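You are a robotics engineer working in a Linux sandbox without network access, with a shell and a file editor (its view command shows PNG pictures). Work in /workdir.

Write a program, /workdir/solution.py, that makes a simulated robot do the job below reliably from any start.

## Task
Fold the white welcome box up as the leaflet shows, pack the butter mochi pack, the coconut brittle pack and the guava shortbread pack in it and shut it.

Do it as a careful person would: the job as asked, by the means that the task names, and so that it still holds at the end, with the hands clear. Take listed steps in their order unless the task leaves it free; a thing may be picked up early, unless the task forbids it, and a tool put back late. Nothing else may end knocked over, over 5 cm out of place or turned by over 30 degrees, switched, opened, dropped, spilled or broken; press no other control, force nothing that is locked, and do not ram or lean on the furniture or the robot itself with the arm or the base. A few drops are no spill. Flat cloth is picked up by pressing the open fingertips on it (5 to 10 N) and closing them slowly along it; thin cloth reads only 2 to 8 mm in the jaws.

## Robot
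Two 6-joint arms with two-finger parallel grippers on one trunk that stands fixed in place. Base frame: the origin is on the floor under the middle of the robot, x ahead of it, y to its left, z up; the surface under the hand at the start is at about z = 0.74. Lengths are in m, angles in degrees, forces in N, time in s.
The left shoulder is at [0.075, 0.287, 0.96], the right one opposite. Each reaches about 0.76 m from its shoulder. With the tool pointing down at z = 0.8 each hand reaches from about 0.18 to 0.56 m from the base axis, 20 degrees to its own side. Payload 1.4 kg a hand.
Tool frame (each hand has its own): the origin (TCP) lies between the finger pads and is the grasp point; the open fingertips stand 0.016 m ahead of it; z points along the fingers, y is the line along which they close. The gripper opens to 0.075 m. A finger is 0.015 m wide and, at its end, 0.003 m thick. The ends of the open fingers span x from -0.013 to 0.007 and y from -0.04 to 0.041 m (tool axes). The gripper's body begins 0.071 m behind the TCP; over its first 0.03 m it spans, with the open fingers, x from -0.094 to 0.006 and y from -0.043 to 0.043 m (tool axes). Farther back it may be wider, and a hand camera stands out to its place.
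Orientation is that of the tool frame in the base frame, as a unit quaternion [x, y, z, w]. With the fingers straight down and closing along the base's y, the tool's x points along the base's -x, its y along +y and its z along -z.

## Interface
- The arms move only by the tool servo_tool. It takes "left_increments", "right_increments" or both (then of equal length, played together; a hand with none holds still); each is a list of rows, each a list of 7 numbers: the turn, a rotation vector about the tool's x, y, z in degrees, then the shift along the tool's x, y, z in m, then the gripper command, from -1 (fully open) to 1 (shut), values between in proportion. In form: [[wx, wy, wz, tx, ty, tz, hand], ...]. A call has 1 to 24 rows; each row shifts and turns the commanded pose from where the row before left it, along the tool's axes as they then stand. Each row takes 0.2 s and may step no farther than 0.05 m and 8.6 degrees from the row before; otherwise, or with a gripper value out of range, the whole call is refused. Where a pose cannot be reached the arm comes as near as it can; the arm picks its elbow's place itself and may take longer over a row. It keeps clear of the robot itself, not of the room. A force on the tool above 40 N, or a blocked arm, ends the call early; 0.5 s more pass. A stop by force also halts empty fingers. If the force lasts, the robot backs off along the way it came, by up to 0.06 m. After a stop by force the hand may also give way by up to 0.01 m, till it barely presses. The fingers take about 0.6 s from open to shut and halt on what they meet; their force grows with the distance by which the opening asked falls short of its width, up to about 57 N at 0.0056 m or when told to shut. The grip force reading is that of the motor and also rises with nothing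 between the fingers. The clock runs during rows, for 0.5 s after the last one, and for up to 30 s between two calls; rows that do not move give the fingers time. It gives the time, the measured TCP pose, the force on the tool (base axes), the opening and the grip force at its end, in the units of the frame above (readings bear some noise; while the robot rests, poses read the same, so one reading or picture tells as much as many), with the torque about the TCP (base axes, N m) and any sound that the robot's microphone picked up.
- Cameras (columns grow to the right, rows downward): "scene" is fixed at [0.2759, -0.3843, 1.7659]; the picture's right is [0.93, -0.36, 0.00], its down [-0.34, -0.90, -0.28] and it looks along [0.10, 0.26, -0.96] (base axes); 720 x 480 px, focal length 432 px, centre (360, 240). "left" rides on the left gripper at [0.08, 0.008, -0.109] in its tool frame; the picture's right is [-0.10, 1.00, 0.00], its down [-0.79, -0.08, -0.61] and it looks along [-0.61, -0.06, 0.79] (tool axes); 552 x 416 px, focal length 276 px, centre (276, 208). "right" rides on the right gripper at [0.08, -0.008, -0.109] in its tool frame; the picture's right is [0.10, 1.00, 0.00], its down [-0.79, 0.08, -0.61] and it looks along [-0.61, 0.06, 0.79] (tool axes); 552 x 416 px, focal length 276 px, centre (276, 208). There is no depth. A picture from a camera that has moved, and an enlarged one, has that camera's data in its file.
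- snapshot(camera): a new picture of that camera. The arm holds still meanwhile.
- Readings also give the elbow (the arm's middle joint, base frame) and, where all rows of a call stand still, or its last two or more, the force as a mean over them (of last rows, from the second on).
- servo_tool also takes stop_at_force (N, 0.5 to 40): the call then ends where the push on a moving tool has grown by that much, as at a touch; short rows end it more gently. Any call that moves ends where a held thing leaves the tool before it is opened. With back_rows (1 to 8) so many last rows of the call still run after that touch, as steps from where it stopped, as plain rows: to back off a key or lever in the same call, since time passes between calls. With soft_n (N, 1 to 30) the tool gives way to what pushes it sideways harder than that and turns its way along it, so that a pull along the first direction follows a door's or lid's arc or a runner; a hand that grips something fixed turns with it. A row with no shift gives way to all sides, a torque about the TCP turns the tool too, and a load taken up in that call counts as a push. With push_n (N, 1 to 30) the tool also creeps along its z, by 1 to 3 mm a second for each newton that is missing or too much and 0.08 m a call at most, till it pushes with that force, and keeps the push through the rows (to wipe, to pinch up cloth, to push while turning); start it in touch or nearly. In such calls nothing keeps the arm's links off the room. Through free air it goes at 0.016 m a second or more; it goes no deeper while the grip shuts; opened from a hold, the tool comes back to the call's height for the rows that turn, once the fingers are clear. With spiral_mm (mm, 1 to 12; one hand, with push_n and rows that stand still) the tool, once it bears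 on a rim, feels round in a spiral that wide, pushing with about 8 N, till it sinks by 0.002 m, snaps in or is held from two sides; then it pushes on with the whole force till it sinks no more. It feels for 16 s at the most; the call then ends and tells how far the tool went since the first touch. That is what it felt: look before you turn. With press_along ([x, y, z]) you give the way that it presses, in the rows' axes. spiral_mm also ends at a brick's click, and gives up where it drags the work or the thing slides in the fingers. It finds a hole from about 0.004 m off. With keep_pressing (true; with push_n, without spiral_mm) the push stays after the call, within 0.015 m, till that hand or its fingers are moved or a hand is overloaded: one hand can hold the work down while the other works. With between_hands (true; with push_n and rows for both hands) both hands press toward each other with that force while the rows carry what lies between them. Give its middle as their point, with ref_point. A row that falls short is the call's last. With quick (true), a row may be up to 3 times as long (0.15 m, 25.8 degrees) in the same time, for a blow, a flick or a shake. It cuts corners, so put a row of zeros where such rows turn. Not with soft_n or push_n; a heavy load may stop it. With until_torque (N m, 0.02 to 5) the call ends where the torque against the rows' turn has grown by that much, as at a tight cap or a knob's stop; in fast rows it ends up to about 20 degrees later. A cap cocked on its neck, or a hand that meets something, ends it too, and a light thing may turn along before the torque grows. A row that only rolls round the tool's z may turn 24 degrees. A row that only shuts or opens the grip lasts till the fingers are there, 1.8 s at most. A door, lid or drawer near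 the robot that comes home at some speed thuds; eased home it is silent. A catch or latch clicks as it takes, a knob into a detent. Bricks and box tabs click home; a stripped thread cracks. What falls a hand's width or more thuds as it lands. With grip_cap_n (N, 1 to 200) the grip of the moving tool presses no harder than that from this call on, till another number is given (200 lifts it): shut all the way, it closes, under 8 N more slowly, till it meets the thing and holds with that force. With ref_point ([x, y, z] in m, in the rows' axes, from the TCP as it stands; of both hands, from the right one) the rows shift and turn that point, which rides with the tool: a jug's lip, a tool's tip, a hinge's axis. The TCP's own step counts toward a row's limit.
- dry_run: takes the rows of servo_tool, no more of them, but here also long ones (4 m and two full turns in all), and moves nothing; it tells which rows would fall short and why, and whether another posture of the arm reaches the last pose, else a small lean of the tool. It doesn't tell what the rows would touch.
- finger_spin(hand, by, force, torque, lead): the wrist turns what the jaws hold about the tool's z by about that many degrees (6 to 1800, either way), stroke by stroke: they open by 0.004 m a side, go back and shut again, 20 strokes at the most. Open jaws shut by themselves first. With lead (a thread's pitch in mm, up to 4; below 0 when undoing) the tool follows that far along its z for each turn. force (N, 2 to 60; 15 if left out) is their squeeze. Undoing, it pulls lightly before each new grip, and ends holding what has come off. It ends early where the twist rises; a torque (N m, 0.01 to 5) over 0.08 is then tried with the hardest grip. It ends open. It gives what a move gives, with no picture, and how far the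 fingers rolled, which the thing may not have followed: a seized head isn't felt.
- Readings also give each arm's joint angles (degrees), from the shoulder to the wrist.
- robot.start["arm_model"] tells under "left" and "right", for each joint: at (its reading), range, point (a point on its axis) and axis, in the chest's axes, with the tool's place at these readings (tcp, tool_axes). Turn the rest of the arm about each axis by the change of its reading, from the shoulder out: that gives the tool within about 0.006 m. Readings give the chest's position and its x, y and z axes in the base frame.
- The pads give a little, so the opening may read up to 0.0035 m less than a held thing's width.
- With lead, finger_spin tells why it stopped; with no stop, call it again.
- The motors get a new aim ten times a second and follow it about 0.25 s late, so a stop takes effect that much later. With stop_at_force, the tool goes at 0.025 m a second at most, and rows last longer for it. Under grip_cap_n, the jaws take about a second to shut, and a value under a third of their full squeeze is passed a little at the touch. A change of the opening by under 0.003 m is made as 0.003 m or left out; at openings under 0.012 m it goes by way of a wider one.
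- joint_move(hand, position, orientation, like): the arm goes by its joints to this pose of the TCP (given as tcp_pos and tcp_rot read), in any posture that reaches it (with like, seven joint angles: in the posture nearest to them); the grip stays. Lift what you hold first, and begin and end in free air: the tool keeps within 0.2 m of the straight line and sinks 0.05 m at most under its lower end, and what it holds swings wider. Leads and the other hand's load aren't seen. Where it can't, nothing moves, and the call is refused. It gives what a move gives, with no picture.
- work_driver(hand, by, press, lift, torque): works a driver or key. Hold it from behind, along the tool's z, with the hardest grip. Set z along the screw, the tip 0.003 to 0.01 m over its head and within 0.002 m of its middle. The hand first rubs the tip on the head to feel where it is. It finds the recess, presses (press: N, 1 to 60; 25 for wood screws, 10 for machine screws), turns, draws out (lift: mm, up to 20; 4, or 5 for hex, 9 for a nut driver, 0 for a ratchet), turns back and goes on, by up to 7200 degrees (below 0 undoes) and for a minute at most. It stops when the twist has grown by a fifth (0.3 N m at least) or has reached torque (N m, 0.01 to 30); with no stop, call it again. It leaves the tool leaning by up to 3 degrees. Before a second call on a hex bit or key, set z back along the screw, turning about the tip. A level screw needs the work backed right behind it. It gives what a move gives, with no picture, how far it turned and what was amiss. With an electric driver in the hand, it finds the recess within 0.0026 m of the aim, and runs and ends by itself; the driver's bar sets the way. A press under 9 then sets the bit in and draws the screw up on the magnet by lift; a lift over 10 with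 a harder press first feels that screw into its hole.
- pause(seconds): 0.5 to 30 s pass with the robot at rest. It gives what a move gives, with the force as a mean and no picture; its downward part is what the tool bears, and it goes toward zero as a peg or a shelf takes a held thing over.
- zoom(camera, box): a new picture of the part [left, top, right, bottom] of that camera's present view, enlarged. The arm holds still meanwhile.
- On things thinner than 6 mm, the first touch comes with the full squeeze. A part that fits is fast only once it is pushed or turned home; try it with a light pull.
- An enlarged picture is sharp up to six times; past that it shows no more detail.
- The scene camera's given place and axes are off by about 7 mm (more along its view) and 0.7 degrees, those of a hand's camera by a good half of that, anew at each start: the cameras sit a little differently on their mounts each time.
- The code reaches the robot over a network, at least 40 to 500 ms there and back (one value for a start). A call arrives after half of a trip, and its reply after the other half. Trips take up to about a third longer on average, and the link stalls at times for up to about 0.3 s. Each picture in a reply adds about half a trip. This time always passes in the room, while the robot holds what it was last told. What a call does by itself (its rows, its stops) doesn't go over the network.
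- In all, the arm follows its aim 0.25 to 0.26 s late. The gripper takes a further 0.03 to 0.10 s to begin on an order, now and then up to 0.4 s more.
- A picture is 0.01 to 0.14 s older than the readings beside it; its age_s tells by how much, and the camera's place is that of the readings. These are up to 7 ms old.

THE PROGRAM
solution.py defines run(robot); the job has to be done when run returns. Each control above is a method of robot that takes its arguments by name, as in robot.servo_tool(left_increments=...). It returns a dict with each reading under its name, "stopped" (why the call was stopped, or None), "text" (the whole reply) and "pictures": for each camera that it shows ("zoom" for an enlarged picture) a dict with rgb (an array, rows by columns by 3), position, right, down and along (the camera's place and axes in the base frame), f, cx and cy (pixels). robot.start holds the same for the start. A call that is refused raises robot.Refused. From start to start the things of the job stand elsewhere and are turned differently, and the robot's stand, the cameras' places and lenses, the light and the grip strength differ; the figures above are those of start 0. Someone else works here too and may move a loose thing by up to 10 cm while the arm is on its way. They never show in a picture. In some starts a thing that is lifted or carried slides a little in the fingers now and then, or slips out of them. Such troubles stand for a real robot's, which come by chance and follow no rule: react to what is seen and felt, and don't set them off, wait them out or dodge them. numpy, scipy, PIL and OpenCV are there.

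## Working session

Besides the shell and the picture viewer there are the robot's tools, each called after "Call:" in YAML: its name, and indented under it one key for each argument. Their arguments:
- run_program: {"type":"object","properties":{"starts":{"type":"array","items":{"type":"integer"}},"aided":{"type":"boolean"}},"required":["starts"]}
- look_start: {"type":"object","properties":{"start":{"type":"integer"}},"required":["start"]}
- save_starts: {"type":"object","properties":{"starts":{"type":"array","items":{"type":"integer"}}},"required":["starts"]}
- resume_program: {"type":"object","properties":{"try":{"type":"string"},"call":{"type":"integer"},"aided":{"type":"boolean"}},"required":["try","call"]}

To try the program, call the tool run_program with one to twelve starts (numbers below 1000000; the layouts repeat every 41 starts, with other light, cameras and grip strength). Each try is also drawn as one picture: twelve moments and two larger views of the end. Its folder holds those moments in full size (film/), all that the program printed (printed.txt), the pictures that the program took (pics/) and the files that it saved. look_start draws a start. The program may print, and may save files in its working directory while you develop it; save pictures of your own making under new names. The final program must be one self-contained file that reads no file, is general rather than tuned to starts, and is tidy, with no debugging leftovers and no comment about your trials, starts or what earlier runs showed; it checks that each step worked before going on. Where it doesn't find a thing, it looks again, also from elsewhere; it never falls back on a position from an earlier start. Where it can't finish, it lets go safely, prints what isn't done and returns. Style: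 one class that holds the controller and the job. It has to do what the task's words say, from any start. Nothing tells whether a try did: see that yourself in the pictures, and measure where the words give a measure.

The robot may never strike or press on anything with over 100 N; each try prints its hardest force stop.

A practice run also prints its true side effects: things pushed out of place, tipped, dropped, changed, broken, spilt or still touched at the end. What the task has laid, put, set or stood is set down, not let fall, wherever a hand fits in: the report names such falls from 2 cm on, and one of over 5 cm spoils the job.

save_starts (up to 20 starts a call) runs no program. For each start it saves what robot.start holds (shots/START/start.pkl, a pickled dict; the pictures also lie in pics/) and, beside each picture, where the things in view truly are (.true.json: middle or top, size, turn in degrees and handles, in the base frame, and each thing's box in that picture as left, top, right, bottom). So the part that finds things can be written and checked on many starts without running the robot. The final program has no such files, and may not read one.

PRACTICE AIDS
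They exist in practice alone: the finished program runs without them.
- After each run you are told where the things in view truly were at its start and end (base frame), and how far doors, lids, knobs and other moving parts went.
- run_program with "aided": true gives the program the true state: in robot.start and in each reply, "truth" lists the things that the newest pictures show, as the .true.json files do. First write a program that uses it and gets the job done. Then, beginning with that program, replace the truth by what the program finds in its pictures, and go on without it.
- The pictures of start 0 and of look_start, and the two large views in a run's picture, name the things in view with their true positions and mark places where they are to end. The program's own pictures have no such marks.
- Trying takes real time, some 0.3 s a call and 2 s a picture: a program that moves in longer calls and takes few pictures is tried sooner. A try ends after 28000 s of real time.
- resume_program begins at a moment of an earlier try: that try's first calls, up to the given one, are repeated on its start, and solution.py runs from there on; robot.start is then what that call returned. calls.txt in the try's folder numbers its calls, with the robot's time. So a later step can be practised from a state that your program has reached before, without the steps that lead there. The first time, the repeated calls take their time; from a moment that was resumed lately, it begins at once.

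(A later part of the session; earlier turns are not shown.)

```bash
cd /workdir; cat dev/arms.py; cat dev/runner.py; cat solution.py
```

```text
from eyes import *

# What may be amiss in an arm, as mean and spread: the joints' zeros (degrees), their sag (degrees per N m),
# and the shift (mm) and turn (degrees) of its camera on the mount.
FLAW_MEAN = np.r_[np.zeros(6), 0, 0.05, 0.12, 0.2, 0.6, 0, np.zeros(6)]
FLAW_SPREAD = np.r_[[1.5] * 6, 0.01, 0.03, 0.06, 0.2, 0.3, 0.01, [3] * 3, [0.35] * 3]


class Arms:
    def __init__(self, robot):
        self.robot = robot
        self.reading = robot.start
        chest = np.array(robot.start["chest position"])
        self.arms, self.flaws, self.mounts = {}, {}, {}
        for hand in HANDS:
            model = robot.start["arm_model"][hand]
            axes = np.array(model["axis"])[JOINTS]
            self.arms[hand] = dict(
                at=np.radians(np.array(model["at"])[JOINTS]),
                range=np.radians(np.array(model["range"])[JOINTS]),
                point=np.array(model["point"])[JOINTS] + chest,
                axis=axes / np.linalg.norm(axes, axis=1)[:, None],
                tcp=np.array(model["tcp"]) + chest,
                rot=Rotation.from_matrix(np.array(model["tool_axes"]).T).as_matrix())
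            self.flaws[hand] = FLAW_MEAN.copy()
            view, (p, rot) = make_view(robot.start["pictures"][hand], True), self.read(hand)
            self.mounts[hand] = rot.T @ (view["eye"] - p / MM), rot.T @ view["rot"]
        self.sent = {hand: self.read(hand) for hand in HANDS}
        self.command = {hand: self.pose(hand) for hand in HANDS}
        self.opening = {hand: 75.0 for hand in HANDS}
        self.shape = np.r_[450.0, -150.0, 180.0, np.zeros(len(CREASES))]
        self.scene_error = np.zeros(6)
        self.scene_spread = [6, 6, 9, 0.5, 0.5, 0.5]
        self.heard = ""

    # ---------------------------------------------------------------- the arms

    def read(self, hand):
        return (np.array(self.reading[hand + "_tcp_pos"]),
                Rotation.from_quat(self.reading[hand + "_tcp_rot"]).as_matrix())

    def pose(self, hand):
        """Where the tool truly is."""
        (p, rot), (shift, twist) = self.read(hand), self.error(hand, self.joints(hand))
        return p + shift, twist @ rot

    def joints(self, hand):
        return np.radians(np.array(self.reading[hand + "_joint angles"])[JOINTS])

    def width(self, hand):
        return self.reading[hand + "_grip_width"] / MM

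    def force(self, hand):
        return np.array(self.reading[hand + "_force"])

    def shoulder(self, hand):
        return self.arms[hand]["point"][0] * [1, 1, 0]

    def forward(self, hand, q):
        """Place and orientation of the tool, and a point on each joint's axis with that axis."""
        arm = self.arms[hand]
        rot, shift, points, axes = np.eye(3), np.zeros(3), [], []
        for point, axis, angle in zip(arm["point"], arm["axis"], q - arm["at"]):
            points.append(rot @ point + shift)
            axes.append(rot @ axis)
            rot = rot @ cv2.Rodrigues(axis * angle)[0]
            shift = points[-1] - rot @ point
        return rot @ arm["tcp"] + shift, rot @ arm["rot"], np.array(points), np.array(axes)

    def error(self, hand, q, flaws=None):
        """The shift and the turn from where the tool is read to where it is, at these joint angles."""
        flaws = self.flaws[hand] if flaws is None else flaws
        p, rot, points, axes = self.forward(hand, q)
        masses = [(1, 1.0, (points[1] + points[2]) / 2), (2, 1.3, 0.7 * points[2] + 0.3 * points[3]),
                  (3, 0.4, points[3]), (4, 0.4, points[4]), (5, 0.8, p - 0.1 * rot[:, 2])]
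        torque = sum(9.8 * mass * np.sum(np.cross(UP, at - points) * axes, 1) * (np.arange(6) <= joint)
                     for joint, mass, at in masses)
        true, true_rot, _, _ = self.forward(hand, q + np.radians(flaws[:6] + flaws[6:12] * torque))
        return true - p, true_rot @ rot.T

    def inverse(self, hand, p, rot, q=None):
        """Joint angles for a pose, and how far inside their ranges they are (below 0: out of reach)."""
        arm = self.arms[hand]
        low, high = arm["range"].T
        offset = np.radians(self.flaws[hand][:6])
        seeds = [q] if q is not None else [np.r_[arm["at"][:5], roll] for roll in (0, 1.4, -1.4)]
        for q in seeds:
            for _ in range(30):
                now, now_rot, points, axes = self.forward(hand, q + offset)
                error = np.r_[p - now, 0.2 * np.radians(spin_of(rot @ now_rot.T))]
                if np.linalg.norm(error) < 1e-4:
                    return q, np.degrees(np.minimum(q - low, high - q).min())
                jacobian = np.vstack([np.cross(axes, now - points).T, 0.2 * axes.T])
                step = jacobian.T @ np.linalg.solve(jacobian @ jacobian.T + 1e-4 * np.eye(6), error)
                q = np.clip(q + step * min(1, 0.4 / np.abs(step).max()), low, high)
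        return q, -np.linalg.norm(error) / MM

    def room(self, hand, poses):
        """The least margin of the joints along these poses, in degrees."""
        q, least = None, 180
        for pose in poses:
            q, margin = self.inverse(hand, pose[0], pose[1], q)
            least = min(least, margin)
        return least

    def within_reach(self, hand, p, rot, seed=None):
        """The place nearest to p, toward the shoulder, that the tool can take, with its joint angles."""
        back = unit((self.shoulder(hand) - p) * [1, 1, 0])
        for nearer in np.arange(0, 0.12, 0.012):
            q, margin = self.inverse(hand, p + back * nearer, rot, seed)
            if margin > 3:
                return p + back * nearer, q
        return p, self.inverse(hand, p, rot, seed)[0]

    def eased(self, hand, tip, rot, margin=8, most=64):
        """This orientation, pointed away from the shoulder as far as the arm needs to bring the fingertips there."""
        axis = np.cross(tip - self.shoulder(hand), UP)
        for more in range(0, most, 4):
            tilted = turn(axis, more) @ rot
            if self.inverse(hand, tip - tilted[:, 2] * TIP, tilted)[1] > margin:
                break
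        return tilted

    def bearing(self, hand, p, rot, force, at=None):
        """The command that makes the soft arm push with this force while the tool is at (p, rot)."""
        q, _ = self.inverse(hand, p, rot, self.joints(hand))
        now, now_rot, points, axes = self.forward(hand, q)
        at = p + rot[:, 2] * TIP if at is None else at
        torque = np.cross(axes, at + now - p - points) @ force
        bent, bent_rot, _, _ = self.forward(hand, q + torque / STIFFNESS)
        return p + bent - now, bent_rot @ now_rot.T @ rot

    def rows(self, hand, way, step, sweep, count):
        """The rows that take the tool through these true poses, each with the opening to have on the way there."""
        p0, rot0 = self.sent[hand]
        q, rows = self.joints(hand), []
        for p, rot, *opening in way:
            self.command[hand] = p, rot
            if opening:
                self.opening[hand] = float(np.clip(opening[0], 0, 75))
            q, _ = self.inverse(hand, p, rot, q)
            shift, twist = self.error(hand, q)
            p, rot = p - shift, twist.T @ rot
            angles = spin_of(rot0.T @ rot)
            n = int(max(count, np.ceil(np.linalg.norm(p - p0) / step), np.ceil(np.linalg.norm(angles) / sweep)))
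            for i in range(n):
                here = rot0 @ spin(angles * i / n)
                rows.append([float(v) for v in (*angles / n, *here.T @ (p - p0) / n, 1 - self.opening[hand] / 37.5)])
            p0, rot0 = p, rot
        self.sent[hand] = p0, rot0
        return rows

    def move(self, hand, way, step=0.03, sweep=7.0, count=1, **options):
        """Runs a hand through a list of (place, orientation[, opening]); False if it fell short."""
        rows = self.rows(hand, way, step, sweep, count)
        for first in range(0, len(rows), 24):
            self.reading = self.robot.servo_tool(**{hand + "_increments": rows[first:first + 24]}, **options)
            self.heard += "".join(line for line in self.reading["text"].splitlines() if "heard" in line)
            if self.reading["stopped"] or hand + " hand out of reach" in self.reading["text"]:
                self.sent[hand], self.command[hand] = self.read(hand), self.pose(hand)
                return False
        return True

    def shift(self, hand, by, **options):
        p, rot = self.command[hand]
        return self.move(hand, [(p + by, rot)], **options)

    def jaws(self, hand, opening, **options):
        return self.move(hand, [(*self.command[hand], opening)], **options)

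    def wait(self, seconds):
        self.reading = self.robot.pause(seconds=seconds)

    def follow(self, hand, way, name=None, tries=1, limit=14, sink=3, **options):
        """Goes through the poses one by one and makes up for the soft arm's lag as it goes."""
        lag = self.command[hand][0] - self.pose(hand)[0]
        for p, rot, *opening in way:
            for _ in range(tries):
                lag = np.clip(lag / MM, [-limit, -limit, -sink], [limit, limit, 12]) * MM
                self.move(hand, [(p + lag, rot, *opening)], **{"step": 0.012, **options})
                miss = p - self.pose(hand)[0]
                lag += 0.9 * miss
                if np.linalg.norm(miss) < 1.5 * MM:
                    break
            self.trace(name, miss, hand)

    def raised(self, hand, p, rot, height):
        """The pose over this one with the fingertips at that height or more, and its joint angles."""
        tip = p + rot[:, 2] * TIP
        tip[2] = max(tip[2], height)
        rot = self.eased(hand, tip, rot, 7, 32)
        p, q = self.within_reach(hand, tip - rot[:, 2] * TIP, rot)
        return p, rot, q

    def travel(self, hand, p, rot, opening, height=0.845):
        """Goes up to a free height, across with the wrist turning the way it can, and down to the pose."""
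        for _ in range(3):
            p0, rot0 = self.pose(hand)
            self.sent[hand] = self.sent[hand] if np.linalg.norm(self.command[hand][0] - p0) < 0.03 else self.read(hand)
            start, start_rot, q0 = self.raised(hand, p0, rot0, height)
            end, end_rot, q1 = self.raised(hand, p, rot, height)
            n = int(max(1, np.ceil(np.degrees(np.abs(q1 - q0).max()) / 12)))
            way = [(start, start_rot)]
            for s in np.arange(1, n) / n:
                between = self.raised(hand, start + s * (end - start), self.forward(hand, q0 + s * (q1 - q0))[1], 0)
                way.append((*between[:2], opening))
            way.append((end, end_rot, opening))
            way += [(p + unit(end - p + UP * MM) * left * MM, rot) for left in (26, 14, 6, 0)
                    if left * MM <= np.linalg.norm(end - p)]
            if self.move(hand, way, step=0.035, sweep=8, grip_cap_n=200):
                return True
        return False

    def touch(self, hand, depth=16, step=1.2):
        """Lowers the hand till it bears on something; gives the TCP's height at the first touch."""
        for _ in range(int(depth / step)):
            self.shift(hand, -UP * step * MM)
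            if self.force(hand)[2] > 8:
                return self.pose(hand)[0][2] + 0.2 * MM * (self.force(hand)[2] - 3)
        raise RuntimeError("the %s hand found nothing under it" % hand)

    def lift(self, hand, by=60):
        """Takes the load off a pressing hand where it stands, then raises it."""
        p, rot = self.pose(hand)
        top, _ = self.within_reach(hand, p + UP * by * MM, rot, self.joints(hand))
        self.move(hand, [(p + UP * 2 * MM, rot), (p + UP * 8 * MM, rot), (top, rot)], count=2)

    def park(self, hand, height=0.845):
        side = 1 if hand == "left" else -1
        self.travel(hand, np.array([0.25, side * 0.42, 0.97]), frame(-UP, np.array([-1.0, -side * 0.5, 0])), 75, height)

    # ---------------------------------------------------------------- the box's frame

    def axes(self):
        return turn(UP, self.shape[2])

    def at(self, x, y, z=0.0):
        """A point of the box's frame (mm) in the base frame."""
        return UP * TABLE + (np.r_[self.shape[:2], 0] + self.axes() @ [x, y, z]) * MM

    def along(self, x, y, z=0.0):
        return self.axes() @ unit([x, y, z])

    def angle(self, name):
        return self.shape[2 + PANELS.index(name)]

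    def bent(self, angles):
        """The present shape with these creases at other angles."""
        shape = self.shape.copy()
        for name, angle in angles.items():
            shape[2 + PANELS.index(name)] = angle
        return shape

    def panel(self, name, angle=None):
        """A panel's crease point and its unit vectors: to the free edge, along the crease, out of its inner face."""
        _, point, outward, _ = CREASES[name]
        rot, shift = (part[PANELS.index(name)] for part in layout(self.bent({} if angle is None else {name: angle})))
        out = rot @ [*outward, 0]
        return (rot @ [*point, CARD / 2] + shift) * MM, out, np.cross(out, rot[:, 2]), rot[:, 2]

    # ---------------------------------------------------------------- seeing

    def camera(self, hand, tool, q, flaws):
        """Place (mm) and axes of a hand's camera, and the true TCP, from the tool's pose as it is read."""
        shift, twist = self.error(hand, q, flaws)
        p, rot = (tool[0] + shift) / MM, twist @ tool[1]
        eye, axes = self.mounts[hand]
        return dict(eye=p + rot @ (eye + flaws[12:15]), rot=rot @ spin(flaws[15:]) @ axes, pivot=p)

    def view(self, hand):
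        view = make_view(self.robot.snapshot(camera=hand)["pictures"][hand], True)
        eye, axes = self.mounts[hand]
        rot = view["rot"] @ axes.T
        view.update(hand=hand, tool=((view["eye"] - rot @ eye) * MM, rot), q=self.joints(hand),
                    spread=[0.3, 0.3, 1.2, 0.3, 0.3, 0.2])
        return {**view, **self.camera(hand, view["tool"], view["q"], self.flaws[hand])}

    def overview(self, middle, size):
        """The scene camera's enlarged view of the table around this point, this far to each side."""
        whole = make_view(self.robot.start["pictures"]["scene"], False)
        corners = pixels(whole, np.array([middle / MM + [x * size[0], y * size[1], 0] for x in (-1, 1) for y in (-1, 1)]))
        frame_size = np.array(whole["blind"].shape[::-1])
        half = frame_size * min(0.5, np.max(np.ptp(corners, axis=0) / frame_size) / 2)
        centre = np.clip((corners.max(0) + corners.min(0)) / 2, half, frame_size - half)
        reply = self.robot.zoom(camera="scene", box=[int(v) for v in (*centre - half, *centre + half)])
        view = make_view(reply["pictures"]["zoom"], False)
        view.update(pivot=view["eye"], spread=self.scene_spread)
        return displaced(view, self.scene_error)

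    def locate(self, views, reach, swing, gap, panels=None):
        """The box's best pose in these views, this near to the present one, and the share of its rims borne out."""
        found = []
        for shape in search(views, self.shape, reach, swing, gap, panels):
            shape, seen, _ = refine(views, shape, np.r_[10, 10, 4, [0.5] * len(CREASES)], panels=panels)
            good, total = agreement(seen, shape, panels)
            found.append((good - 0.4 * total, good / (total + 8), np.r_[shape[:3], self.shape[3:]]))
        _, share, shape = max(found, key=lambda entry: entry[0])
        return shape, share

    def find_blank(self):
        for hand in HANDS:
            self.park(hand)
        view = self.overview(np.array([0.45, -0.2, TABLE]), (280, 480))
        view["spread"] = [0.1, 0.1, 8, 0.01, 0.01, 0.01]
        self.shape, share = self.locate([view], (160, 240), 54, 8)
        self.note("blank", self.shape[:3], share)
        if share < 0.6:
            raise RuntimeError("the flat box is not to be seen")

    def calibrate(self):
        """Looks at the flat blank with both hands from several postures, and finds what is amiss in the arms."""
        sights, tips = [], {}
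        stations = {"right": [(40, 0, 110, 0, 0, 90), (-20, 90, 70, -25, 10, 90), (60, 110, 90, -30, 0, 0),
                              (30, -70, 60, 0, 25, 0), (20, 60, 60, 10, 0, -90), (70, -20, 80, 10, -10, -90)],
                    "left": [(60, -60, 110, 10, 10, 0), (20, -110, 60, 48, 10, 0), (30, -20, 70, 20, 20, -70),
                             (70, -120, 60, 0, 0, 60), (0, -130, 90, 0, 15, -90), (80, -100, 50, 25, 25, 0)]}
        for hand, spots in stations.items():
            lights = []
            for x, y, z, lean, pitch, roll in spots:
                upright = frame(-UP, turn(UP, roll) @ [-1, 0, 0])
                rot = self.eased(hand, self.at(x, y, z), spin([-lean, -pitch, 0]) @ upright)
                if self.inverse(hand, self.at(x, y, z), rot)[1] < 3:
                    continue
                self.travel(hand, self.at(x, y, z) - rot[:, 2] * TIP, rot, 75)
                self.wait(0.5)
                view = self.view(hand)
                lights.append(view["light"])
                view["spread"] = [0.3, 0.3, 8, 2.5, 2.5, 0.3]
                shape, share = self.locate([view], (42, 42), 6, 6)
                view["spread"] = [8, 8, 8, 3, 3, 3]
                shape, (seen,), information = refine([view], shape, np.full(len(shape), 0.001), (10, 7, 5, 4, 3, 3))
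                good, total = agreement([seen], shape)
                self.note(hand, "%.2f %.2f %d" % (share, good / max(total, 1), total), shape[:3] - self.shape[:3])
                if good > 0.7 * total > 40:
                    scatter = np.linalg.inv(information[-6:, -6:]) + np.diag([0.5] * 3 + [0.1] * 3) ** 2
                    sights.append((seen, shape, np.linalg.inv(np.linalg.cholesky(scatter))))
                    tips[hand] = {**view, "light": np.percentile(lights, 70, axis=0)}
                    self.adjust(sights, tips if len(lights) > 2 else {})
            self.park(hand)
            if sum(seen["hand"] == hand for seen, _, _ in sights) < 3:
                raise RuntimeError("the %s hand's camera cannot make out the box" % hand)
        view = self.overview(self.at(0, 80), (170, 300))
        shape, _ = self.locate([{**view, "spread": [0.1, 0.1, 8, 0.01, 0.01, 0.01]}], (48, 48), 3, 6)
        self.scene_error[:2] = self.shape[:2] - shape[:2]
        _, (seen,), _ = refine([displaced(view, self.scene_error)], self.shape, np.full(len(shape), 0.001), (10, 7, 5, 4, 3, 3))
        self.scene_error = np.r_[seen["eye"] - view["eye"], spin_of(seen["rot"] @ view["rot"].T)]
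        self.scene_spread = [1, 1, 2, 0.05, 0.05, 0.1]
        self.note("scene", self.scene_error, agreement([seen], self.shape))

    def adjust(self, sights, tips):
        """Fits the arms' flaws and the blank's pose to where the cameras saw themselves and the fingertips."""
        corners = np.array([[5.5, -39.5, TIP / MM], [5.5, 39.5, TIP / MM]])

        def tip_pixels(hand, flaws):
            eye, axes = self.mounts[hand]
            return pixels({**tips[hand], "eye": eye + flaws[12:15], "rot": spin(flaws[15:]) @ axes}, corners)

        seen_tips = {hand: [fingertip(tips[hand]["light"], near) for near in tip_pixels(hand, FLAW_MEAN)] for hand in tips}

        def misfits(x):
            flaws = dict(zip(HANDS, x[3:].reshape(2, -1)))
            parts = [(x[:3] - self.shape[:3]) / [30, 30, 3]] + [(f - FLAW_MEAN) / FLAW_SPREAD for f in flaws.values()]
            parts += [np.ravel(tip_pixels(hand, flaws[hand]) - seen_tips[hand]) for hand in tips]
            for seen, shape, whiten in sights:
                camera = self.camera(seen["hand"], seen["tool"], seen["q"], flaws[seen["hand"]])
                rot = turn(UP, shape[2] - x[2])
                eye = rot @ (camera["eye"] - [*x[:2], 0]) + [*shape[:2], 0]
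                twist = rot @ camera["rot"] @ seen["rot"].T
                parts.append(whiten @ np.r_[eye + twist @ (seen["pivot"] - seen["eye"]) - seen["pivot"], spin_of(twist)])
            return np.concatenate(parts)

        fit = least_squares(misfits, np.r_[self.shape[:3], np.ravel([self.flaws[hand] for hand in HANDS])],
                            loss="soft_l1", f_scale=2, max_nfev=12)
        self.shape[:3] = fit.x[:3]
        self.flaws = dict(zip(HANDS, fit.x[3:].reshape(2, -1)))
        self.command = {hand: self.pose(hand) for hand in HANDS}
        self.fitted = fit

    def note(self, *words):
        pass

    def trace(self, name, miss, hand="right"):
        pass
from eyes import CREASES, PANELS, wrap
import pickle, glob, os, numpy as np
np.set_printoptions(precision=1,suppress=True,linewidth=200)
class Proxy:
    def __init__(s,r): s._r=r; s.n=0; s.start=r.start; s.Refused=r.Refused; s.truth={}; s.eat(r.start); s.last=''
    def eat(s,rep):
        for t in rep.get('truth',[]): s.truth[t['name'].replace('white welcome box','').strip() or 'box']=t
        if 't' in rep: s.t=rep['t']
    def __getattr__(s,k):
        f=getattr(s._r,k)
        def g(**kw):
            s.n+=1; rep=f(**kw); s.eat(rep)
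            ex=[l for l in rep.get('text','').split('\n') if k in ('servo_tool','pause') and not l.startswith(tuple(h+x for h in ('left','right') for x in ('_',' joints allow'))+('t:','chest','stops so'))]
            for l in ex:
                l=l.replace('hand out of reach, approached as far as the arm can','').replace('(1 is at the shoulder)','').replace('; the commanded pose is now the measured one','').replace('(the readings are from after the stop)','')
                if l[-50:-30]!=s.last or 'stopped' in l or len(l)<60: print(' >>%d'%s.n,l[:100])
                s.last=l[-50:-30]
            return rep
        return g
def short(n): return ''.join(w[0] for w in n.split())
class Dev:
    verbose=True
    def note(s,*w): print('  ',*w)
    def true(s,n): return s.robot.truth.get(n,{}).get('now',0.0)
    def trace(s,name,miss,hand='right'):
        if not s.verbose or name is None: return
        names={'wall top':('front wall','wall top','inner wall','right side','left side','right front ear','left front ear'),'lid':('back wall','lid','lid flap','right lid wing','left lid wing')}.get(name,(name,))
        a=','.join('%.0f'%s.true(n) for n in names)
        if miss is None: print('| rest',a,s.drift())
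        elif isinstance(miss,np.ndarray): print('%s d%.0f F%.0f%s;'%(a,1000*np.linalg.norm(miss),s.force(hand)[2],s.drift()),end=' ')
        else: print('%d:%s/w%.0f/F%.0f%s'%(miss,a,s.width(hand),s.force(hand)[2],s.drift()),end=' ')
    def truepose(s):
        T=s.robot.truth; return np.r_[np.array(T['box']['centre'][:2])*1000,T['box']['yaw']%360]
    def drift(s):
        b=s.robot.truth['box']; now=np.r_[np.array(b['centre'][:2])*1000,b['yaw']%360]; d=now-getattr(s,'seen',now)
        if np.abs(d).max()<2 and hasattr(s,'seen'): return ''
        s.seen=now; return '<%d,%d,%d>'%tuple(d.round())
    def state(s,tag=''):
        T=s.robot.truth; b=T['box']
        print(tag,'[%d] t%.0f'%(s.robot.n,s.robot.t),b['centre'][:2],b['yaw'],'tilt %d'%b['tilt'] if b['tilt'] else '',' '.join('%s=%.0f'%(short(n),t['now']) for n,t in sorted(T.items()) if abs(t.get('now',0))>1.5))
    def save(s,step):
        d={k:v for k,v in s.__dict__.items() if k!='robot'}; d['_n']=s.robot.n; d['_step']=step; d['_truth']=s.robot.truth
        pickle.dump(d,open('/workdir/ckpt/t%.1f_%s.pkl'%(s.robot.t,key(s.reading)),'wb'))
    def load(s):
        st=s.robot.start; d=pickle.load(open('/workdir/ckpt/t%.1f_%s.pkl'%(st['t'],key(st)),'rb'))
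        s.robot.n=d.pop('_n'); step=d.pop('_step'); s.robot.truth={**d.pop('_truth'),**s.robot.truth}; s.__dict__.update(d); return step
def key(r): return '%d'%round(r['right_tcp_pos'][1]*100+100)
def drive(cls,robot,until=None,first=None):
    p=Proxy(robot)
    if robot.start['t']>0:
        j=cls.__new__(cls); j.robot=p; k=j.load(); names=[f.__name__ for f in j.steps()]
        k=names.index(first) if first else names.index(k)+1
    else: j=cls(p); k=0
    for f in j.steps()[k:]:
        try: f()
        except RuntimeError as e: print('FAIL',e); j.state(); break
        j.pause_mark=None; j.reading=p.pause(seconds=0.5); j.save(f.__name__); j.state('== '+f.__name__)
        if f.__name__==until: break
    return j
import sys; sys.path.insert(0,'/workdir/dev')
from arms import *; from runner import *
class J(Dev,Arms):
    def steps(s): return [s.find_blank,s.calibrate]
def run(robot):
    j=drive(J,robot); print('pose err',j.shape[:3]-j.truepose()); print(j.flaws); print(j.fitted.fun[39:].round(1))
```

```bash
cd /workdir; cat dev/job.py
```

```text
"""Fold the welcome box, pack the three packs in it and shut it."""
import cv2
import numpy as np
from scipy.spatial.transform import Rotation

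HANDS = ("left", "right")
UP = np.array([0.0, 0.0, 1.0])
MM = 0.001
TABLE = 0.74
CARD = 3.0                       # thickness of the card, mm
TIP = 0.016                      # the fingertips stand this far ahead of the TCP
JOINTS = [0, 1, 3, 4, 5, 6]      # the readings that belong to real joints
STIFFNESS = np.array([350.0, 400.0, 300.0, 20.0, 22.0, 20.0])   # N m per radian

# Creases of the blank in its own frame (mm; y from the front wall to the lid):
# parent panel, a point on the crease, direction to the free edge, depth of the panel.
CREASES = {
    "right side": ("base", (86.5, 0), (1, 0), 47.5),
    "left side": ("base", (-86.5, 0), (-1, 0), 47.5),
    "right front ear": ("right side", (110, -88.3), (0, -1), 60),
    "left front ear": ("left side", (-110, -88.3), (0, -1), 60),
    "right back ear": ("right side", (110, 88.3), (0, 1), 55),
    "left back ear": ("left side", (-110, 88.3), (0, 1), 55),
    "front wall": ("base", (0, -91.5), (0, -1), 48.2),
    "wall top": ("front wall", (0, -139.7), (0, -1), 6.7),
    "inner wall": ("wall top", (0, -146.4), (0, -1), 46),
    "back wall": ("base", (0, 91.5), (0, 1), 48.1),
    "lid": ("back wall", (0, 139.6), (0, 1), 172.7),
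    "right lid wing": ("lid", (82.2, 225), (1, 0), 39.4),
    "left lid wing": ("lid", (-82.2, 225), (-1, 0), 39.4),
    "lid flap": ("lid", (0, 312.3), (0, 1), 39.4),
}


def unit(v):
    return np.asarray(v, float) / np.linalg.norm(v)


def turn(axis, degrees):
    return Rotation.from_rotvec(unit(axis) * np.radians(degrees)).as_matrix()


def frame(z, x):
    """The orientation with this z axis and its x axis as near to x as can be."""
    z = unit(z)
    x = unit(x - z * (z @ x))
    return np.stack([x, np.cross(z, x), z], 1)


def sin(degrees):
    return np.sin(np.radians(degrees))


def cos(degrees):
    return np.cos(np.radians(degrees))


def wrap(degrees):
    return (degrees + 180) % 360 - 180


def finger_points():
    """Points on the two shut fingers, in the tool's axes, from the middle of their tips."""
    back = np.arange(0, 0.07, 0.002)
    return np.array([(x, side * (0.003 + 0.21 * b), -b) for b in back
                     for x in (0.007, -0.008 - 0.7 * b) for side in (-1, 1)])


def placed(name, angle):
    """Rotation and shift that take a panel from the flat blank to where these angles put it."""
    if name == "base":
        return np.eye(3), np.zeros(3)
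    parent, point, outward, _ = CREASES[name]
    rot, shift = placed(parent, angle)
    fold, hinge = turn((outward[1], -outward[0], 0), angle[name]), np.array([*point, CARD / 2])
    return rot @ fold, shift + rot @ (hinge - fold @ hinge)


class BoxPacker:
    def __init__(self, robot):
        self.robot = robot
        self.reading = robot.start
        chest = np.array(robot.start["chest position"])
        self.arms = {}
        for hand in HANDS:
            model = robot.start["arm_model"][hand]
            axes = np.array(model["axis"])[JOINTS]
            self.arms[hand] = dict(
                at=np.radians(np.array(model["at"])[JOINTS]),
                range=np.radians(np.array(model["range"])[JOINTS]),
                point=np.array(model["point"])[JOINTS] + chest,
                axis=axes / np.linalg.norm(axes, axis=1)[:, None],
                tcp=np.array(model["tcp"]) + chest,
                rot=Rotation.from_matrix(np.array(model["tool_axes"]).T).as_matrix())
        self.command = {hand: self.pose(hand) for hand in HANDS}
        self.opening = {hand: 75.0 for hand in HANDS}
        self.centre = None
        self.yaw = None
        self.angle = {name: 0.0 for name in CREASES}

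    # ---------------------------------------------------------------- the arms

    def pose(self, hand):
        return (np.array(self.reading[hand + "_tcp_pos"]),
                Rotation.from_quat(self.reading[hand + "_tcp_rot"]).as_matrix())

    def joints(self, hand):
        return np.radians(np.array(self.reading[hand + "_joint angles"])[JOINTS])

    def width(self, hand):
        return self.reading[hand + "_grip_width"] / MM

    def force(self, hand):
        return np.array(self.reading[hand + "_force"])

    def forward(self, hand, q):
        """Place and orientation of the tool, and a point on each joint's axis with that axis."""
        arm = self.arms[hand]
        turns = Rotation.from_rotvec(arm["axis"] * (q - arm["at"])[:, None]).as_matrix()
        rot, shift, points, axes = np.eye(3), np.zeros(3), [], []
        for point, axis, step in zip(arm["point"], arm["axis"], turns):
            points.append(rot @ point + shift)
            axes.append(rot @ axis)
            shift = shift + rot @ (point - step @ point)
            rot = rot @ step
        return rot @ arm["tcp"] + shift, rot @ arm["rot"], np.array(points), np.array(axes)

    def inverse(self, hand, p, rot, q=None):
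        """Joint angles for a pose, and how far inside their ranges they are (below 0: out of reach)."""
        arm = self.arms[hand]
        low, high = arm["range"].T
        seeds = [q] if q is not None else [arm["at"] * [1, 1, 1, 1, 1, 0] + [0, 0, 0, 0, 0, roll]
                                           for roll in (0, 1.4, -1.4)]
        for q in seeds:
            for _ in range(40):
                now, now_rot, points, axes = self.forward(hand, q)
                error = np.r_[p - now, 0.2 * Rotation.from_matrix(rot @ now_rot.T).as_rotvec()]
                if np.linalg.norm(error) < 1e-4:
                    return q, np.degrees(np.minimum(q - low, high - q).min())
                jacobian = np.vstack([np.cross(axes, now - points).T, 0.2 * axes.T])
                step = jacobian.T @ np.linalg.solve(jacobian @ jacobian.T + 1e-4 * np.eye(6), error)
                q = np.clip(q + step * min(1, 0.4 / np.abs(step).max()), low, high)
        return q, -np.linalg.norm(error) / MM

    def room(self, hand, poses):
        """The least margin of the joints along these poses, in degrees."""
        q, least = None, 180
        for pose in poses:
            q, margin = self.inverse(hand, pose[0], pose[1], q)
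            least = min(least, margin)
        return least

    def within_reach(self, hand, p, rot, seed=None):
        """The place nearest to p, toward the shoulder, that the tool can take, with its joint angles."""
        back = unit((self.shoulder(hand) - p) * [1, 1, 0])
        for nearer in np.arange(0, 0.12, 0.012):
            q, margin = self.inverse(hand, p + back * nearer, rot, seed)
            if margin > 2:
                return p + back * nearer, q
        return p, self.inverse(hand, p, rot, seed)[0]

    def eased(self, hand, tip, rot, margin=8, most=64):
        """This orientation, pointed away from the shoulder as far as the arm needs to bring the fingertips there."""
        axis = np.cross(tip - self.shoulder(hand), UP)
        for more in range(0, most, 4):
            tilted = turn(axis, more) @ rot
            if self.inverse(hand, tip - tilted[:, 2] * TIP, tilted)[1] > margin:
                break
        return tilted

    def bearing(self, hand, p, rot, force, at=None):
        """The command that makes the soft arm push with this force while the tool is at (p, rot)."""
        q, _ = self.inverse(hand, p, rot, self.joints(hand))
        now, now_rot, points, axes = self.forward(hand, q)
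        at = p + rot[:, 2] * TIP if at is None else at
        torque = np.cross(axes, at + now - p - points) @ force
        bent, bent_rot, _, _ = self.forward(hand, q + torque / STIFFNESS)
        return p + bent - now, bent_rot @ now_rot.T @ rot

    def rows(self, hand, way, step, sweep, count):
        p0, rot0 = self.command[hand]
        rows = []
        for p, rot, *opening in way:
            if opening:
                self.opening[hand] = float(np.clip(opening[0], 0, 75))
            spin = Rotation.from_matrix(rot0.T @ rot).as_rotvec()
            n = int(max(count, np.ceil(np.linalg.norm(p - p0) / step),
                        np.ceil(np.degrees(np.linalg.norm(spin)) / sweep)))
            for i in range(n):
                here = rot0 @ Rotation.from_rotvec(spin * i / n).as_matrix()
                rows.append([float(v) for v in (*np.degrees(spin / n), *(here.T @ (p - p0) / n),
                                                1 - self.opening[hand] / 37.5)])
            p0, rot0 = p, rot
        self.command[hand] = (p0, rot0)
        return rows

    def move(self, ways, step=0.03, sweep=7.0, count=1, **options):
        """Runs each hand through its list of (place, orientation[, opening]); False if it fell short."""
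        rows = {hand: self.rows(hand, way, step, sweep, count) for hand, way in ways.items()}
        length = max(len(r) for r in rows.values())
        for r in rows.values():
            r += [[0.0] * 6 + r[-1][6:]] * (length - len(r))
        for first in range(0, length, 24):
            self.reading = self.robot.servo_tool(
                **{hand + "_increments": r[first:first + 24] for hand, r in rows.items()}, **options)
            short = [hand for hand in rows
                     if self.reading["stopped"] or hand + " hand out of reach" in self.reading["text"]]
            if short:
                self.command.update({hand: self.pose(hand) for hand in short})
                return False
        return True

    def shift(self, hand, by, **options):
        p, rot = self.command[hand]
        return self.move({hand: [(p + by, rot)]}, **options)

    def jaws(self, hand, opening, **options):
        return self.move({hand: [(*self.command[hand], opening)]}, **options)

    def raised(self, hand, p, rot, height):
        """The pose over this one with the fingertips at that height or more, and its joint angles."""
        tip = p + rot[:, 2] * TIP
        tip[2] = max(tip[2], height)
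        rot = self.eased(hand, tip, rot, 4, 32)
        p, q = self.within_reach(hand, tip - rot[:, 2] * TIP, rot)
        return p, rot, q

    def travel(self, hand, p, rot, opening, height=0.845):
        """Goes up to a free height, across with the wrist turning the way it can, and down to the pose."""
        p0, rot0 = self.in_step(hand)
        start, start_rot, q0 = self.raised(hand, p0, rot0, height)
        end, end_rot, q1 = self.raised(hand, p, rot, height)
        n = int(max(1, np.ceil(np.degrees(np.abs(q1 - q0).max()) / 12)))
        way = [(start, start_rot)]
        for s in np.arange(1, n) / n:
            way.append((*self.raised(hand, start + s * (end - start), self.forward(hand, q0 + s * (q1 - q0))[1], 0)[:2],
                        opening))
        way += [(end, end_rot, opening)] + [(p + unit(end - p + UP * MM) * left * MM, rot) for left in (26, 14, 6, 0)
                                            if left * MM <= np.linalg.norm(end - p)]
        return self.move({hand: way}, step=0.035, sweep=8, grip_cap_n=200)

    def in_step(self, hand):
        """The pose commanded last, or the measured one where a free hand is clearly not there."""
        (p, rot), (now, now_rot) = self.command[hand], self.pose(hand)
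        if np.linalg.norm(p - now) > 12 * MM or Rotation.from_matrix(rot.T @ now_rot).magnitude() > 0.06:
            self.note("resync", hand, (p - now) / MM)
            self.command[hand] = now, now_rot
        return self.command[hand]

    def touch(self, hand, depth=22, step=1.2):
        """Lowers the hand till it bears on something; gives the TCP's height at the first touch."""
        for _ in range(int(depth / step)):
            self.shift(hand, -UP * step * MM)
            if self.force(hand)[2] > 8:
                return self.pose(hand)[0][2] + 0.2 * MM * (self.force(hand)[2] - 3)
        raise RuntimeError("the %s hand found nothing under it" % hand)

    def shoulder(self, hand):
        return self.arms[hand]["point"][0] * [1, 1, 0]

    def park(self, hand):
        side = 1 if hand == "left" else -1
        self.travel(hand, np.array([0.25, side * 0.42, 0.97]), frame(-UP, np.array([-1.0, -side * 0.5, 0])), 75)

    # ---------------------------------------------------------------- the box

    def axes(self):
        return turn(UP, self.yaw)

    def at(self, x, y, z=0.0):
        """A point of the box's frame (mm) in the base frame."""
        return np.r_[self.centre, TABLE] + self.axes() @ np.array([x, y, z]) * MM

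    def along(self, x, y, z=0.0):
        return self.axes() @ unit([x, y, z])

    def slide(self, centre, yaw):
        """Slides the flat blank over the table with two fingertips pressed on its base."""
        hand = "right"
        for _ in range(3):
            way, spin = np.r_[centre - self.centre, 0], wrap(yaw - self.yaw)
            length = np.linalg.norm(way)
            if length < 14 * MM:
                return
            spin = np.clip(spin * 1.3, -0.4 * length / MM, 0.4 * length / MM)
            rot = frame(-UP, self.along(1, 0))
            p = self.at(25, 0, 3) + UP * TIP
            self.travel(hand, p + UP * 5 * MM, rot, 75)
            p[2] = self.touch(hand)
            self.move({hand: [self.bearing(hand, p, rot, -20 * UP)]})
            push = 9 * way / length - 20 * UP
            goal = p + way * 1.15
            self.move({hand: [self.bearing(hand, p + (goal - p) * s, turn(UP, spin * s) @ rot, push)
                              for s in np.linspace(0, 1, 7)]}, count=2)
            for _ in range(3):
                lag = (goal - self.pose(hand)[0]) @ way / length
                if lag > 4 * MM:
                    self.shift(hand, way / length * lag, step=0.008)
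            self.lift(hand)
            self.look()

    def carry(self, centre, yaw, within=8):
        """Moves the box over the table by the side wall that faces the robot."""
        hand = "right"
        for _ in range(3):
            way, spin = np.r_[centre - self.centre, 0], wrap(yaw - self.yaw)
            if np.linalg.norm(way) < within * MM and abs(spin) < within / 2:
                return
            p, middle = self.at(88.5, 0, 18) + UP * TIP, self.at(0, 0)

            def poses(side):
                return [(middle + way * s + turn(UP, spin * s) @ (p - middle),
                         turn(UP, spin * s) @ frame(-UP, self.along(0, side))) for s in np.linspace(0, 1, 6)]

            path = max(map(poses, (1, -1)), key=lambda way: self.room(hand, way))
            self.travel(hand, p + self.along(1, 0) * 4 * MM, path[0][1], 45)
            self.move({hand: [(*path[0], 0)]}, count=6, grip_cap_n=25)
            if self.width(hand) > 1:
                self.move({hand: path}, step=0.012, sweep=4)
            self.jaws(hand, 30, count=2, grip_cap_n=200)
            self.lift(hand)
            self.look()

    def lift(self, hand, by=60):
        """Takes the load off a pressing hand where it stands, then raises it."""
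        p, rot = self.pose(hand)
        top, _ = self.within_reach(hand, p + UP * by * MM, rot, self.joints(hand))
< truncated lines 328-470 >
...x, y, load=20):
        """Pins the base to the table with the shut fingers."""
        tip = self.at(x, y, CARD)
        rot = self.apart(hand, lambda rot: [(tip + UP * 15 * MM - rot[:, 2] * TIP, rot)], 18)
        self.travel(hand, tip - rot[:, 2] * TIP + UP * 10 * MM, rot, 0)
        self.touch(hand)
        self.move({hand: [self.bearing(hand, self.pose(hand)[0], rot, -load * UP)]}, count=2)

    def follow(self, hand, way, name=None, limit=0.012, **options):
        """Goes through the poses one by one and makes up for the soft arm's lag as it goes."""
        lag = np.zeros(3)
        for p, rot, *opening in way:
            self.move({hand: [(p + lag, rot, *opening)]}, **{"step": 0.012, **options})
            lag += 0.7 * (p - self.pose(hand)[0])
            lag = np.clip(lag, -limit, limit) * [1, 1, 0] + UP * np.clip(lag[2], -2 * MM, 6 * MM)
            self.trace(name, (p - self.pose(hand)[0], lag), hand)

    def fold_ear(self, name, hand, over=160):
        """Sweeps an ear in and far past square with the shut fingers, while the other hand holds the base."""
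        wall, (side, end), _, length = CREASES[name]
        sign, outward = np.sign(side), self.along(0, end)
        slant = 45 * cos(self.angle[wall])

        def pose(angle, rot, clear=0.0):
            height = np.interp(angle, (0, 60, 160), (12, 32, 16))
            radius = np.interp(angle, (30, 90), (length - 10, 36))
            hinge = self.at(sign * (88 + slant * (1 if clear else 0.4)), end, height)
            if sign > 0:
                rot = rot @ turn(UP, -np.sign(end) * np.interp(angle, (30, 150), (-45, 0)))
            fold = turn(UP, sign * np.sign(end) * angle)
            out, normal = fold @ outward, fold @ self.along(-sign, 0)
            points = finger_points() @ rot.T
            points = points[points[:, 2] < (48 - height if clear else 42 - height) * MM]
            tip = (hinge + out * (radius * MM - np.mean(points @ out))
                   - normal * ((CARD / 2 + clear) * MM + np.max(points @ normal)))
            return tip - rot[:, 2] * TIP, rot

        first = min(self.angle[name], 90)
        angles = np.r_[np.arange(first + 15, over, 24), over, over]
        rot = self.apart(hand, lambda rot: [pose(first, rot, 9)] + [pose(a, rot) for a in angles[::2]], 10)
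        self.travel(hand, *pose(first, rot, 9), 0)
        self.follow(hand, [pose(a, rot) for a in angles], name)
        self.move({hand: [pose(a, rot, 4) for a in (120, 85)]})
        self.lift(hand)
        self.trace(name, None)

    def against(self, name, angle, offset, radius, rot, clear=0.0):
        """The pose in which the shut fingers touch a panel's outer face, their tips this far from its crease."""
        hinge, out, along, normal = self.panel(name, **{name: angle})
        points = finger_points() @ rot.T
        points = points[points @ out < (CREASES[name][3] + 1 - radius) * MM + max(0, np.min(points @ out))]
        tip = (hinge + along * offset * MM + out * radius * MM
               - normal * ((CARD / 2 + clear) * MM + np.max(points @ normal)))
        return tip - rot[:, 2] * TIP, rot

    def bend_over(self, name, hand, over, push, towards, offset=50):
        """Pushes a standing panel over and down, so that it springs back to square and no farther."""
        depth = CREASES[name][3]
        offset *= np.sign(self.panel(name)[2] @ towards)
        first = min(self.angle[name], 90)
        angles = np.linspace(first, 135, 4)[1:]

        def pose(angle, rot, clear=0.0):
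            return self.against(name, angle, offset, depth - np.interp(angle, (70, 135), (18, 9)), rot, clear)

        rot = self.apart(hand, lambda rot: [pose(first, rot, 9)] + [pose(a, rot) for a in angles], 10)
        self.travel(hand, *pose(first, rot, 9), 0)
        self.follow(hand, [pose(a, rot) for a in angles], name)
        for share in (0.2, 0.4, 0.6, 0.8, 1):
            angle = 135 + share * (over - 135)
            normal = self.panel(name, **{name: angle})[3]
            force = normal * (8 + share * (push - 8)) + 4 * normal * [1, 1, 0]
            self.move({hand: [self.bearing(hand, *pose(angle, rot), force)]}, count=2)
            self.trace(name, (pose(angle, rot)[0] - self.pose(hand)[0], 0), hand)
        self.move({hand: [pose(a, rot, 4) for a in (135, 110, 90)]}, count=2)
        self.lift(hand)
        self.trace(name, None)

    def push_in(self, name, hand, offset=0.0):
        """Pushes a side wall upright."""
        def pose(angle, rot, clear=0.0):
            return self.against(name, angle, offset, 30, rot, clear)

        rot = self.apart(hand, lambda rot: [pose(70, rot, 9), pose(100, rot)], 10)
        self.travel(hand, *pose(70, rot, 9), 0)
        self.follow(hand, [pose(a, rot) for a in (90, 104)], name)
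        self.move({hand: [pose(75, rot, 5)]})
        self.lift(hand)
        self.trace(name, None)

    def withdraw(self, hand):
        """Takes a hand up and out of the other one's way."""
        self.lift(hand, 70)
        side = 1 if hand == "right" else -1
        p, rot = self.command[hand]
        self.travel(hand, np.r_[self.at(0, side * 220)[:2], 0.88], rot, self.opening[hand])

    def take_wall(self, y=0.0):
        """Grips the side wall that faces the robot from above; gives the TCP's pose."""
        hand = "right"
        p = self.at(88.5, y, 18) + UP * TIP
        rot = max((frame(-UP, self.along(0, side)) for side in (1, -1)), key=lambda rot: self.room(hand, [(p, rot)]))
        self.travel(hand, p + self.along(1, 0) * 6 * MM, rot, 55)
        self.move({hand: [(p, rot, 0)]}, count=6, grip_cap_n=30)
        return p, rot

    def front_pose(self, u, z, lean, width, pitch):
        """The left tool with its inner fingertip u inside the front crease and z over the table."""
        rot = turn(self.along(0, 1), pitch) @ turn(self.along(1, 0), lean) @ frame(-UP, self.along(1, 0))
        inner = np.sign(rot[:, 1] @ self.along(0, 1)) * rot[:, 1]
        return self.at(0, u - 91.5, z) - inner * width / 2 * MM - rot[:, 2] * TIP, rot, width

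    def front_way(self, rows):
        """The left tool's poses for rows of front_pose, pitched outward as far as the arm needs to reach them."""
        for pitch in range(0, 44, 4):
            way = [self.front_pose(*row, pitch) for row in rows]
            if self.room("left", way) > 7:
                break
        self.note("pitch", pitch)
        return way

    def inner_wall(self):
        self.withdraw("left")
        self.lift("right")
        p, rot = self.take_wall(-10)
        hinge, tilt = self.at(0, 91.5), turn(self.along(1, 0), -13)
        self.move({"right": [(hinge + tilt @ (p - hinge) + UP * 3 * MM, tilt @ rot)]}, count=5)
        self.state()
        way = self.front_way([(-114, 36, 55, 0), (-90, 35, 55, 0), (-68, 35, 55, 0)])
        self.travel("left", *way[0])
        self.follow("left", way[1:], "wall top")
        self.move({"right": [(p, rot)]}, count=5)
        self.jaws("right", 40, count=2, grip_cap_n=200)
        self.lift("right")
        self.look()
        self.hold("right", 0, 45, 28)

    def roll_front(self):
        hand = "left"
        way = self.front_way([(-66, 52, 48, 0), (-54, 66, 40, 0), (-36, 78, 33, 20), (-16, 85, 30, 50), (4, 86, 30, 58),
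                              (22, 82, 30, 58), (35, 72, 30, 58), (36, 60, 28, 56),
                              (30, 50, 25, 52), (28, 39, 19, 45), (25, 27, 12, 37), (23, 17, 6, 32), (22, 9, 4, 30)])
        self.follow(hand, way[:8], "wall top")
        self.follow(hand, way[8:], "wall top", limit=0)

    def click_home(self):
        hand = "left"
        for opening in (6, 8):
            self.jaws(hand, opening, count=6)
        for _ in range(6):
            self.shift(hand, -UP * 3 * MM)
            if self.force(hand)[2] > 14:
                break
        self.jaws(hand, 30, count=3)
        self.lift(hand)

    def seat(self):
        hand = "right"
        self.park("left")
        self.lift(hand)
        self.look()
        rot = turn(self.along(1, 0), -7) @ frame(-UP, self.along(0, 1))
        self.travel(hand, self.at(0, -85.5, 61) - rot[:, 2] * TIP, rot, 0)
        self.touch(hand)
        p = self.pose(hand)[0]
        for load in (16, 26):
            self.move({hand: [self.bearing(hand, p, rot, -load * UP)]}, count=2)
        self.lift(hand)

    def flap(self):
        self.look()
        self.crease("lid flap", np.array([0.42, self.row + 0.05]), 98, 5, 58)

    def wings(self):
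        self.crease("left lid wing", np.array([0.41, self.row + 0.05]), 174, 0.5, 88)
        self.crease("right lid wing", np.array([0.44, self.row + 0.05]), 174, 0.5, 88)

    def lid_point(self, wall, lid, x, s, out):
        """A point s from the lid's crease and so far out from its inner face, at these angles."""
        rot, shift = placed("lid", {"back wall": wall, "lid": lid})
        return self.at(*(rot @ [x, CREASES["lid"][1][1] + s, CARD / 2 + out] + shift))

    def raise_lid(self):
        """Stands the back wall and the lid up by the near wing, which swivels between the fingers."""
        self.look()
        self.withdraw("right")
        self.hold("left", -20, -45)
        hand = "right"

        def pose(wall, opening):
            rot = turn(self.along(1, 0), np.interp(wall, (0, 85), (0, 55))) @ frame(-UP, self.along(0, 1))
            return self.lid_point(wall, 0, 82, 105, 28), rot, opening

        self.travel(hand, *pose(0, 36))
        self.jaws(hand, 0, count=5, grip_cap_n=14)
        self.note("w", self.width(hand))
        self.follow(hand, [pose(a, 0) for a in np.linspace(0, 85, 7)[1:]], "lid")
        self.follow(hand, [pose(a, 0) for a in (65, 45)], "lid")
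        self.jaws(hand, 36, count=3, grip_cap_n=200)
        p, rot = self.command[hand]
        self.move({hand: [(p - rot[:, 2] * 50 * MM, rot)]})
        self.look()

    def lid_pose(self, wall, lid, clear=0.0):
        """The right tool with its shut fingers on the lid's outer face."""
        total = wall + lid
        rot = turn(self.along(1, 0), np.interp(total, (15, 50, 90, 160), (-50, -42, -25, -28))) @ frame(-UP, self.along(1, 0))
        s = np.interp(total, (15, 45, 90, 150), (150, 140, 120, 95))
        hinge = self.lid_point(wall, lid, 0, 0, 0)
        out, normal = unit(self.lid_point(wall, lid, 0, 1, 0) - hinge), unit(self.lid_point(wall, lid, 0, 0, 1) - hinge)
        rot = self.eased("right", hinge + out * s * MM + UP * 0.03, rot)
        near = finger_points() @ rot.T
        near = near[near @ out < (174 - s) * MM + max(0, np.min(near @ out))]
        tip = hinge + out * s * MM - normal * ((CARD / 2 + clear) * MM + np.max(near @ normal))
        return tip - rot[:, 2] * TIP, rot

    def swing_lid(self):
        hand = "right"
        self.look()
        wall, lid = self.angle["back wall"], self.angle["lid"]
        self.lift("left", 70)
        way = self.front_way([(-14, 40, 40, 0), (-8, 30, 40, 0), (0, 30, 40, 0)])
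        self.travel("left", *way[0])
        self.follow("left", way[1:], "lid")
        self.robot.snapshot(camera="left")
        p, rot = self.lid_pose(wall, lid, 10)
        self.travel(hand, p + self.along(0, 1) * 45 * MM, rot, 0, 0.90)
        self.move({hand: [(p, rot)]})
        self.follow(hand, [self.lid_pose(wall + (90 - wall) * s, lid + (30 - lid) * s) for s in np.linspace(0, 1, 8)], "lid")
        self.follow(hand, [self.lid_pose(90, a) for a in (40, 50, 58, 66)], "lid")

    def tuck_way(self, rows):
        """The left tool's poses for rows of (y, z of the outer fingertip, lean, opening)."""
        def pose(y, z, lean, width, pitch):
            return self.front_pose(y + 91.5 + width * cos(lean), z + width * sin(lean) + 7.5 * sin(pitch), lean, width, pitch)

        for pitch in range(0, 44, 4):
            way = [pose(*row, pitch) for row in rows]
            if self.room("left", way) > 7:
                break
        self.note("pitch", pitch)
        return way

    def shut_lid(self):
        self.look()
        p, rot = self.pose("left")
        self.move({"left": [(p + UP * 2 * MM, rot), (p - rot[:, 2] * 60 * MM, rot)]}, count=2)
        way = self.tuck_way([(-195, 120, 22, 72), (-122, 120, 20, 72), (-116, 86, 18, 70),
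                             (-96, 84, 13, 58), (-74, 80, 16, 56), (-56, 76, 16, 56), (-54, 76, 16, 56),
                             (-56, 66, 14, 56), (-60, 64, 3, 56), (-66, 64, -2, 56), (-84, 64, -4, 70)])
        self.travel("left", *way[0], 0.88)
        self.follow("left", way[1:3], "lid")
        self.state()
        p, rot = self.pose("right")
        self.move({"right": [(p + UP * 25 * MM, rot), (p + UP * 25 * MM + self.along(0, 1) * 0.1, rot)]})
        rot = self.eased("right", self.at(0, 100, 80), turn(self.along(1, 0), -35) @ frame(-UP, self.along(1, 0)))
        self.follow("right", [(self.at(0, y, z) - rot[:, 2] * TIP, rot) for y, z in ((125, 60), (118, 38), (104, 38), (96, 38))], "lid")
        self.state()
        self.robot.snapshot(camera="left")
        self.follow("left", way[3:], "lid")
        self.state()
        self.robot.snapshot(camera="left")
        for _ in range(8):
            self.shift("left", -UP * 2 * MM)
            self.trace("lid", (np.zeros(3), 0), "left")
            if self.force("left")[2] > 10:
                break
        self.wait(8)
        self.lift("left", 80)
        self.state()
        self.shift("right", self.along(0, 1) * 0.03)
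        self.lift("right", 80)
        self.wait(20)
        self.robot.snapshot(camera="left")

    def square_sides(self):
        self.carry(np.array([0.43, self.row]), 180)
        self.withdraw("right")
        self.hold("left", 0, -40)
        for name in ("right side", "left side"):
            self.bend_over(name, "right", 156, 22, self.along(0, 1))
            self.look()

    def ears(self):
        for end, holder, pusher, y in (("back", "left", "right", -40), ("front", "right", "left", 40)):
            if end == "front":
                self.withdraw(pusher)
                self.hold(holder, 0, y)
            for side in ("right", "left"):
                self.fold_ear("%s %s ear" % (side, end), pusher)
                self.look()
        self.push_in("left side", "left", 50 * np.sign(self.panel("left side")[2] @ self.along(0, -1)))

    def note(self, *words):
        pass

    def trace(self, name, lean, hand="right"):
        pass

    def lay_square(self):
        self.look()
        self.park("left")
        self.slide(np.array([max(self.edge + 0.11, 0.385), self.centre[1]]), 180)

    def near_side(self):
        self.row = self.centre[1]
        self.crease("right side")

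    def far_side(self):
        self.carry(np.array([0.39, self.row]), 180)
        self.crease("left side")

    def steps(self):
        return [self.lay_square, self.near_side, self.far_side, self.square_sides, self.ears, self.inner_wall, self.roll_front, self.click_home,
                self.seat, self.flap, self.wings, self.raise_lid, self.swing_lid, self.shut_lid]
```

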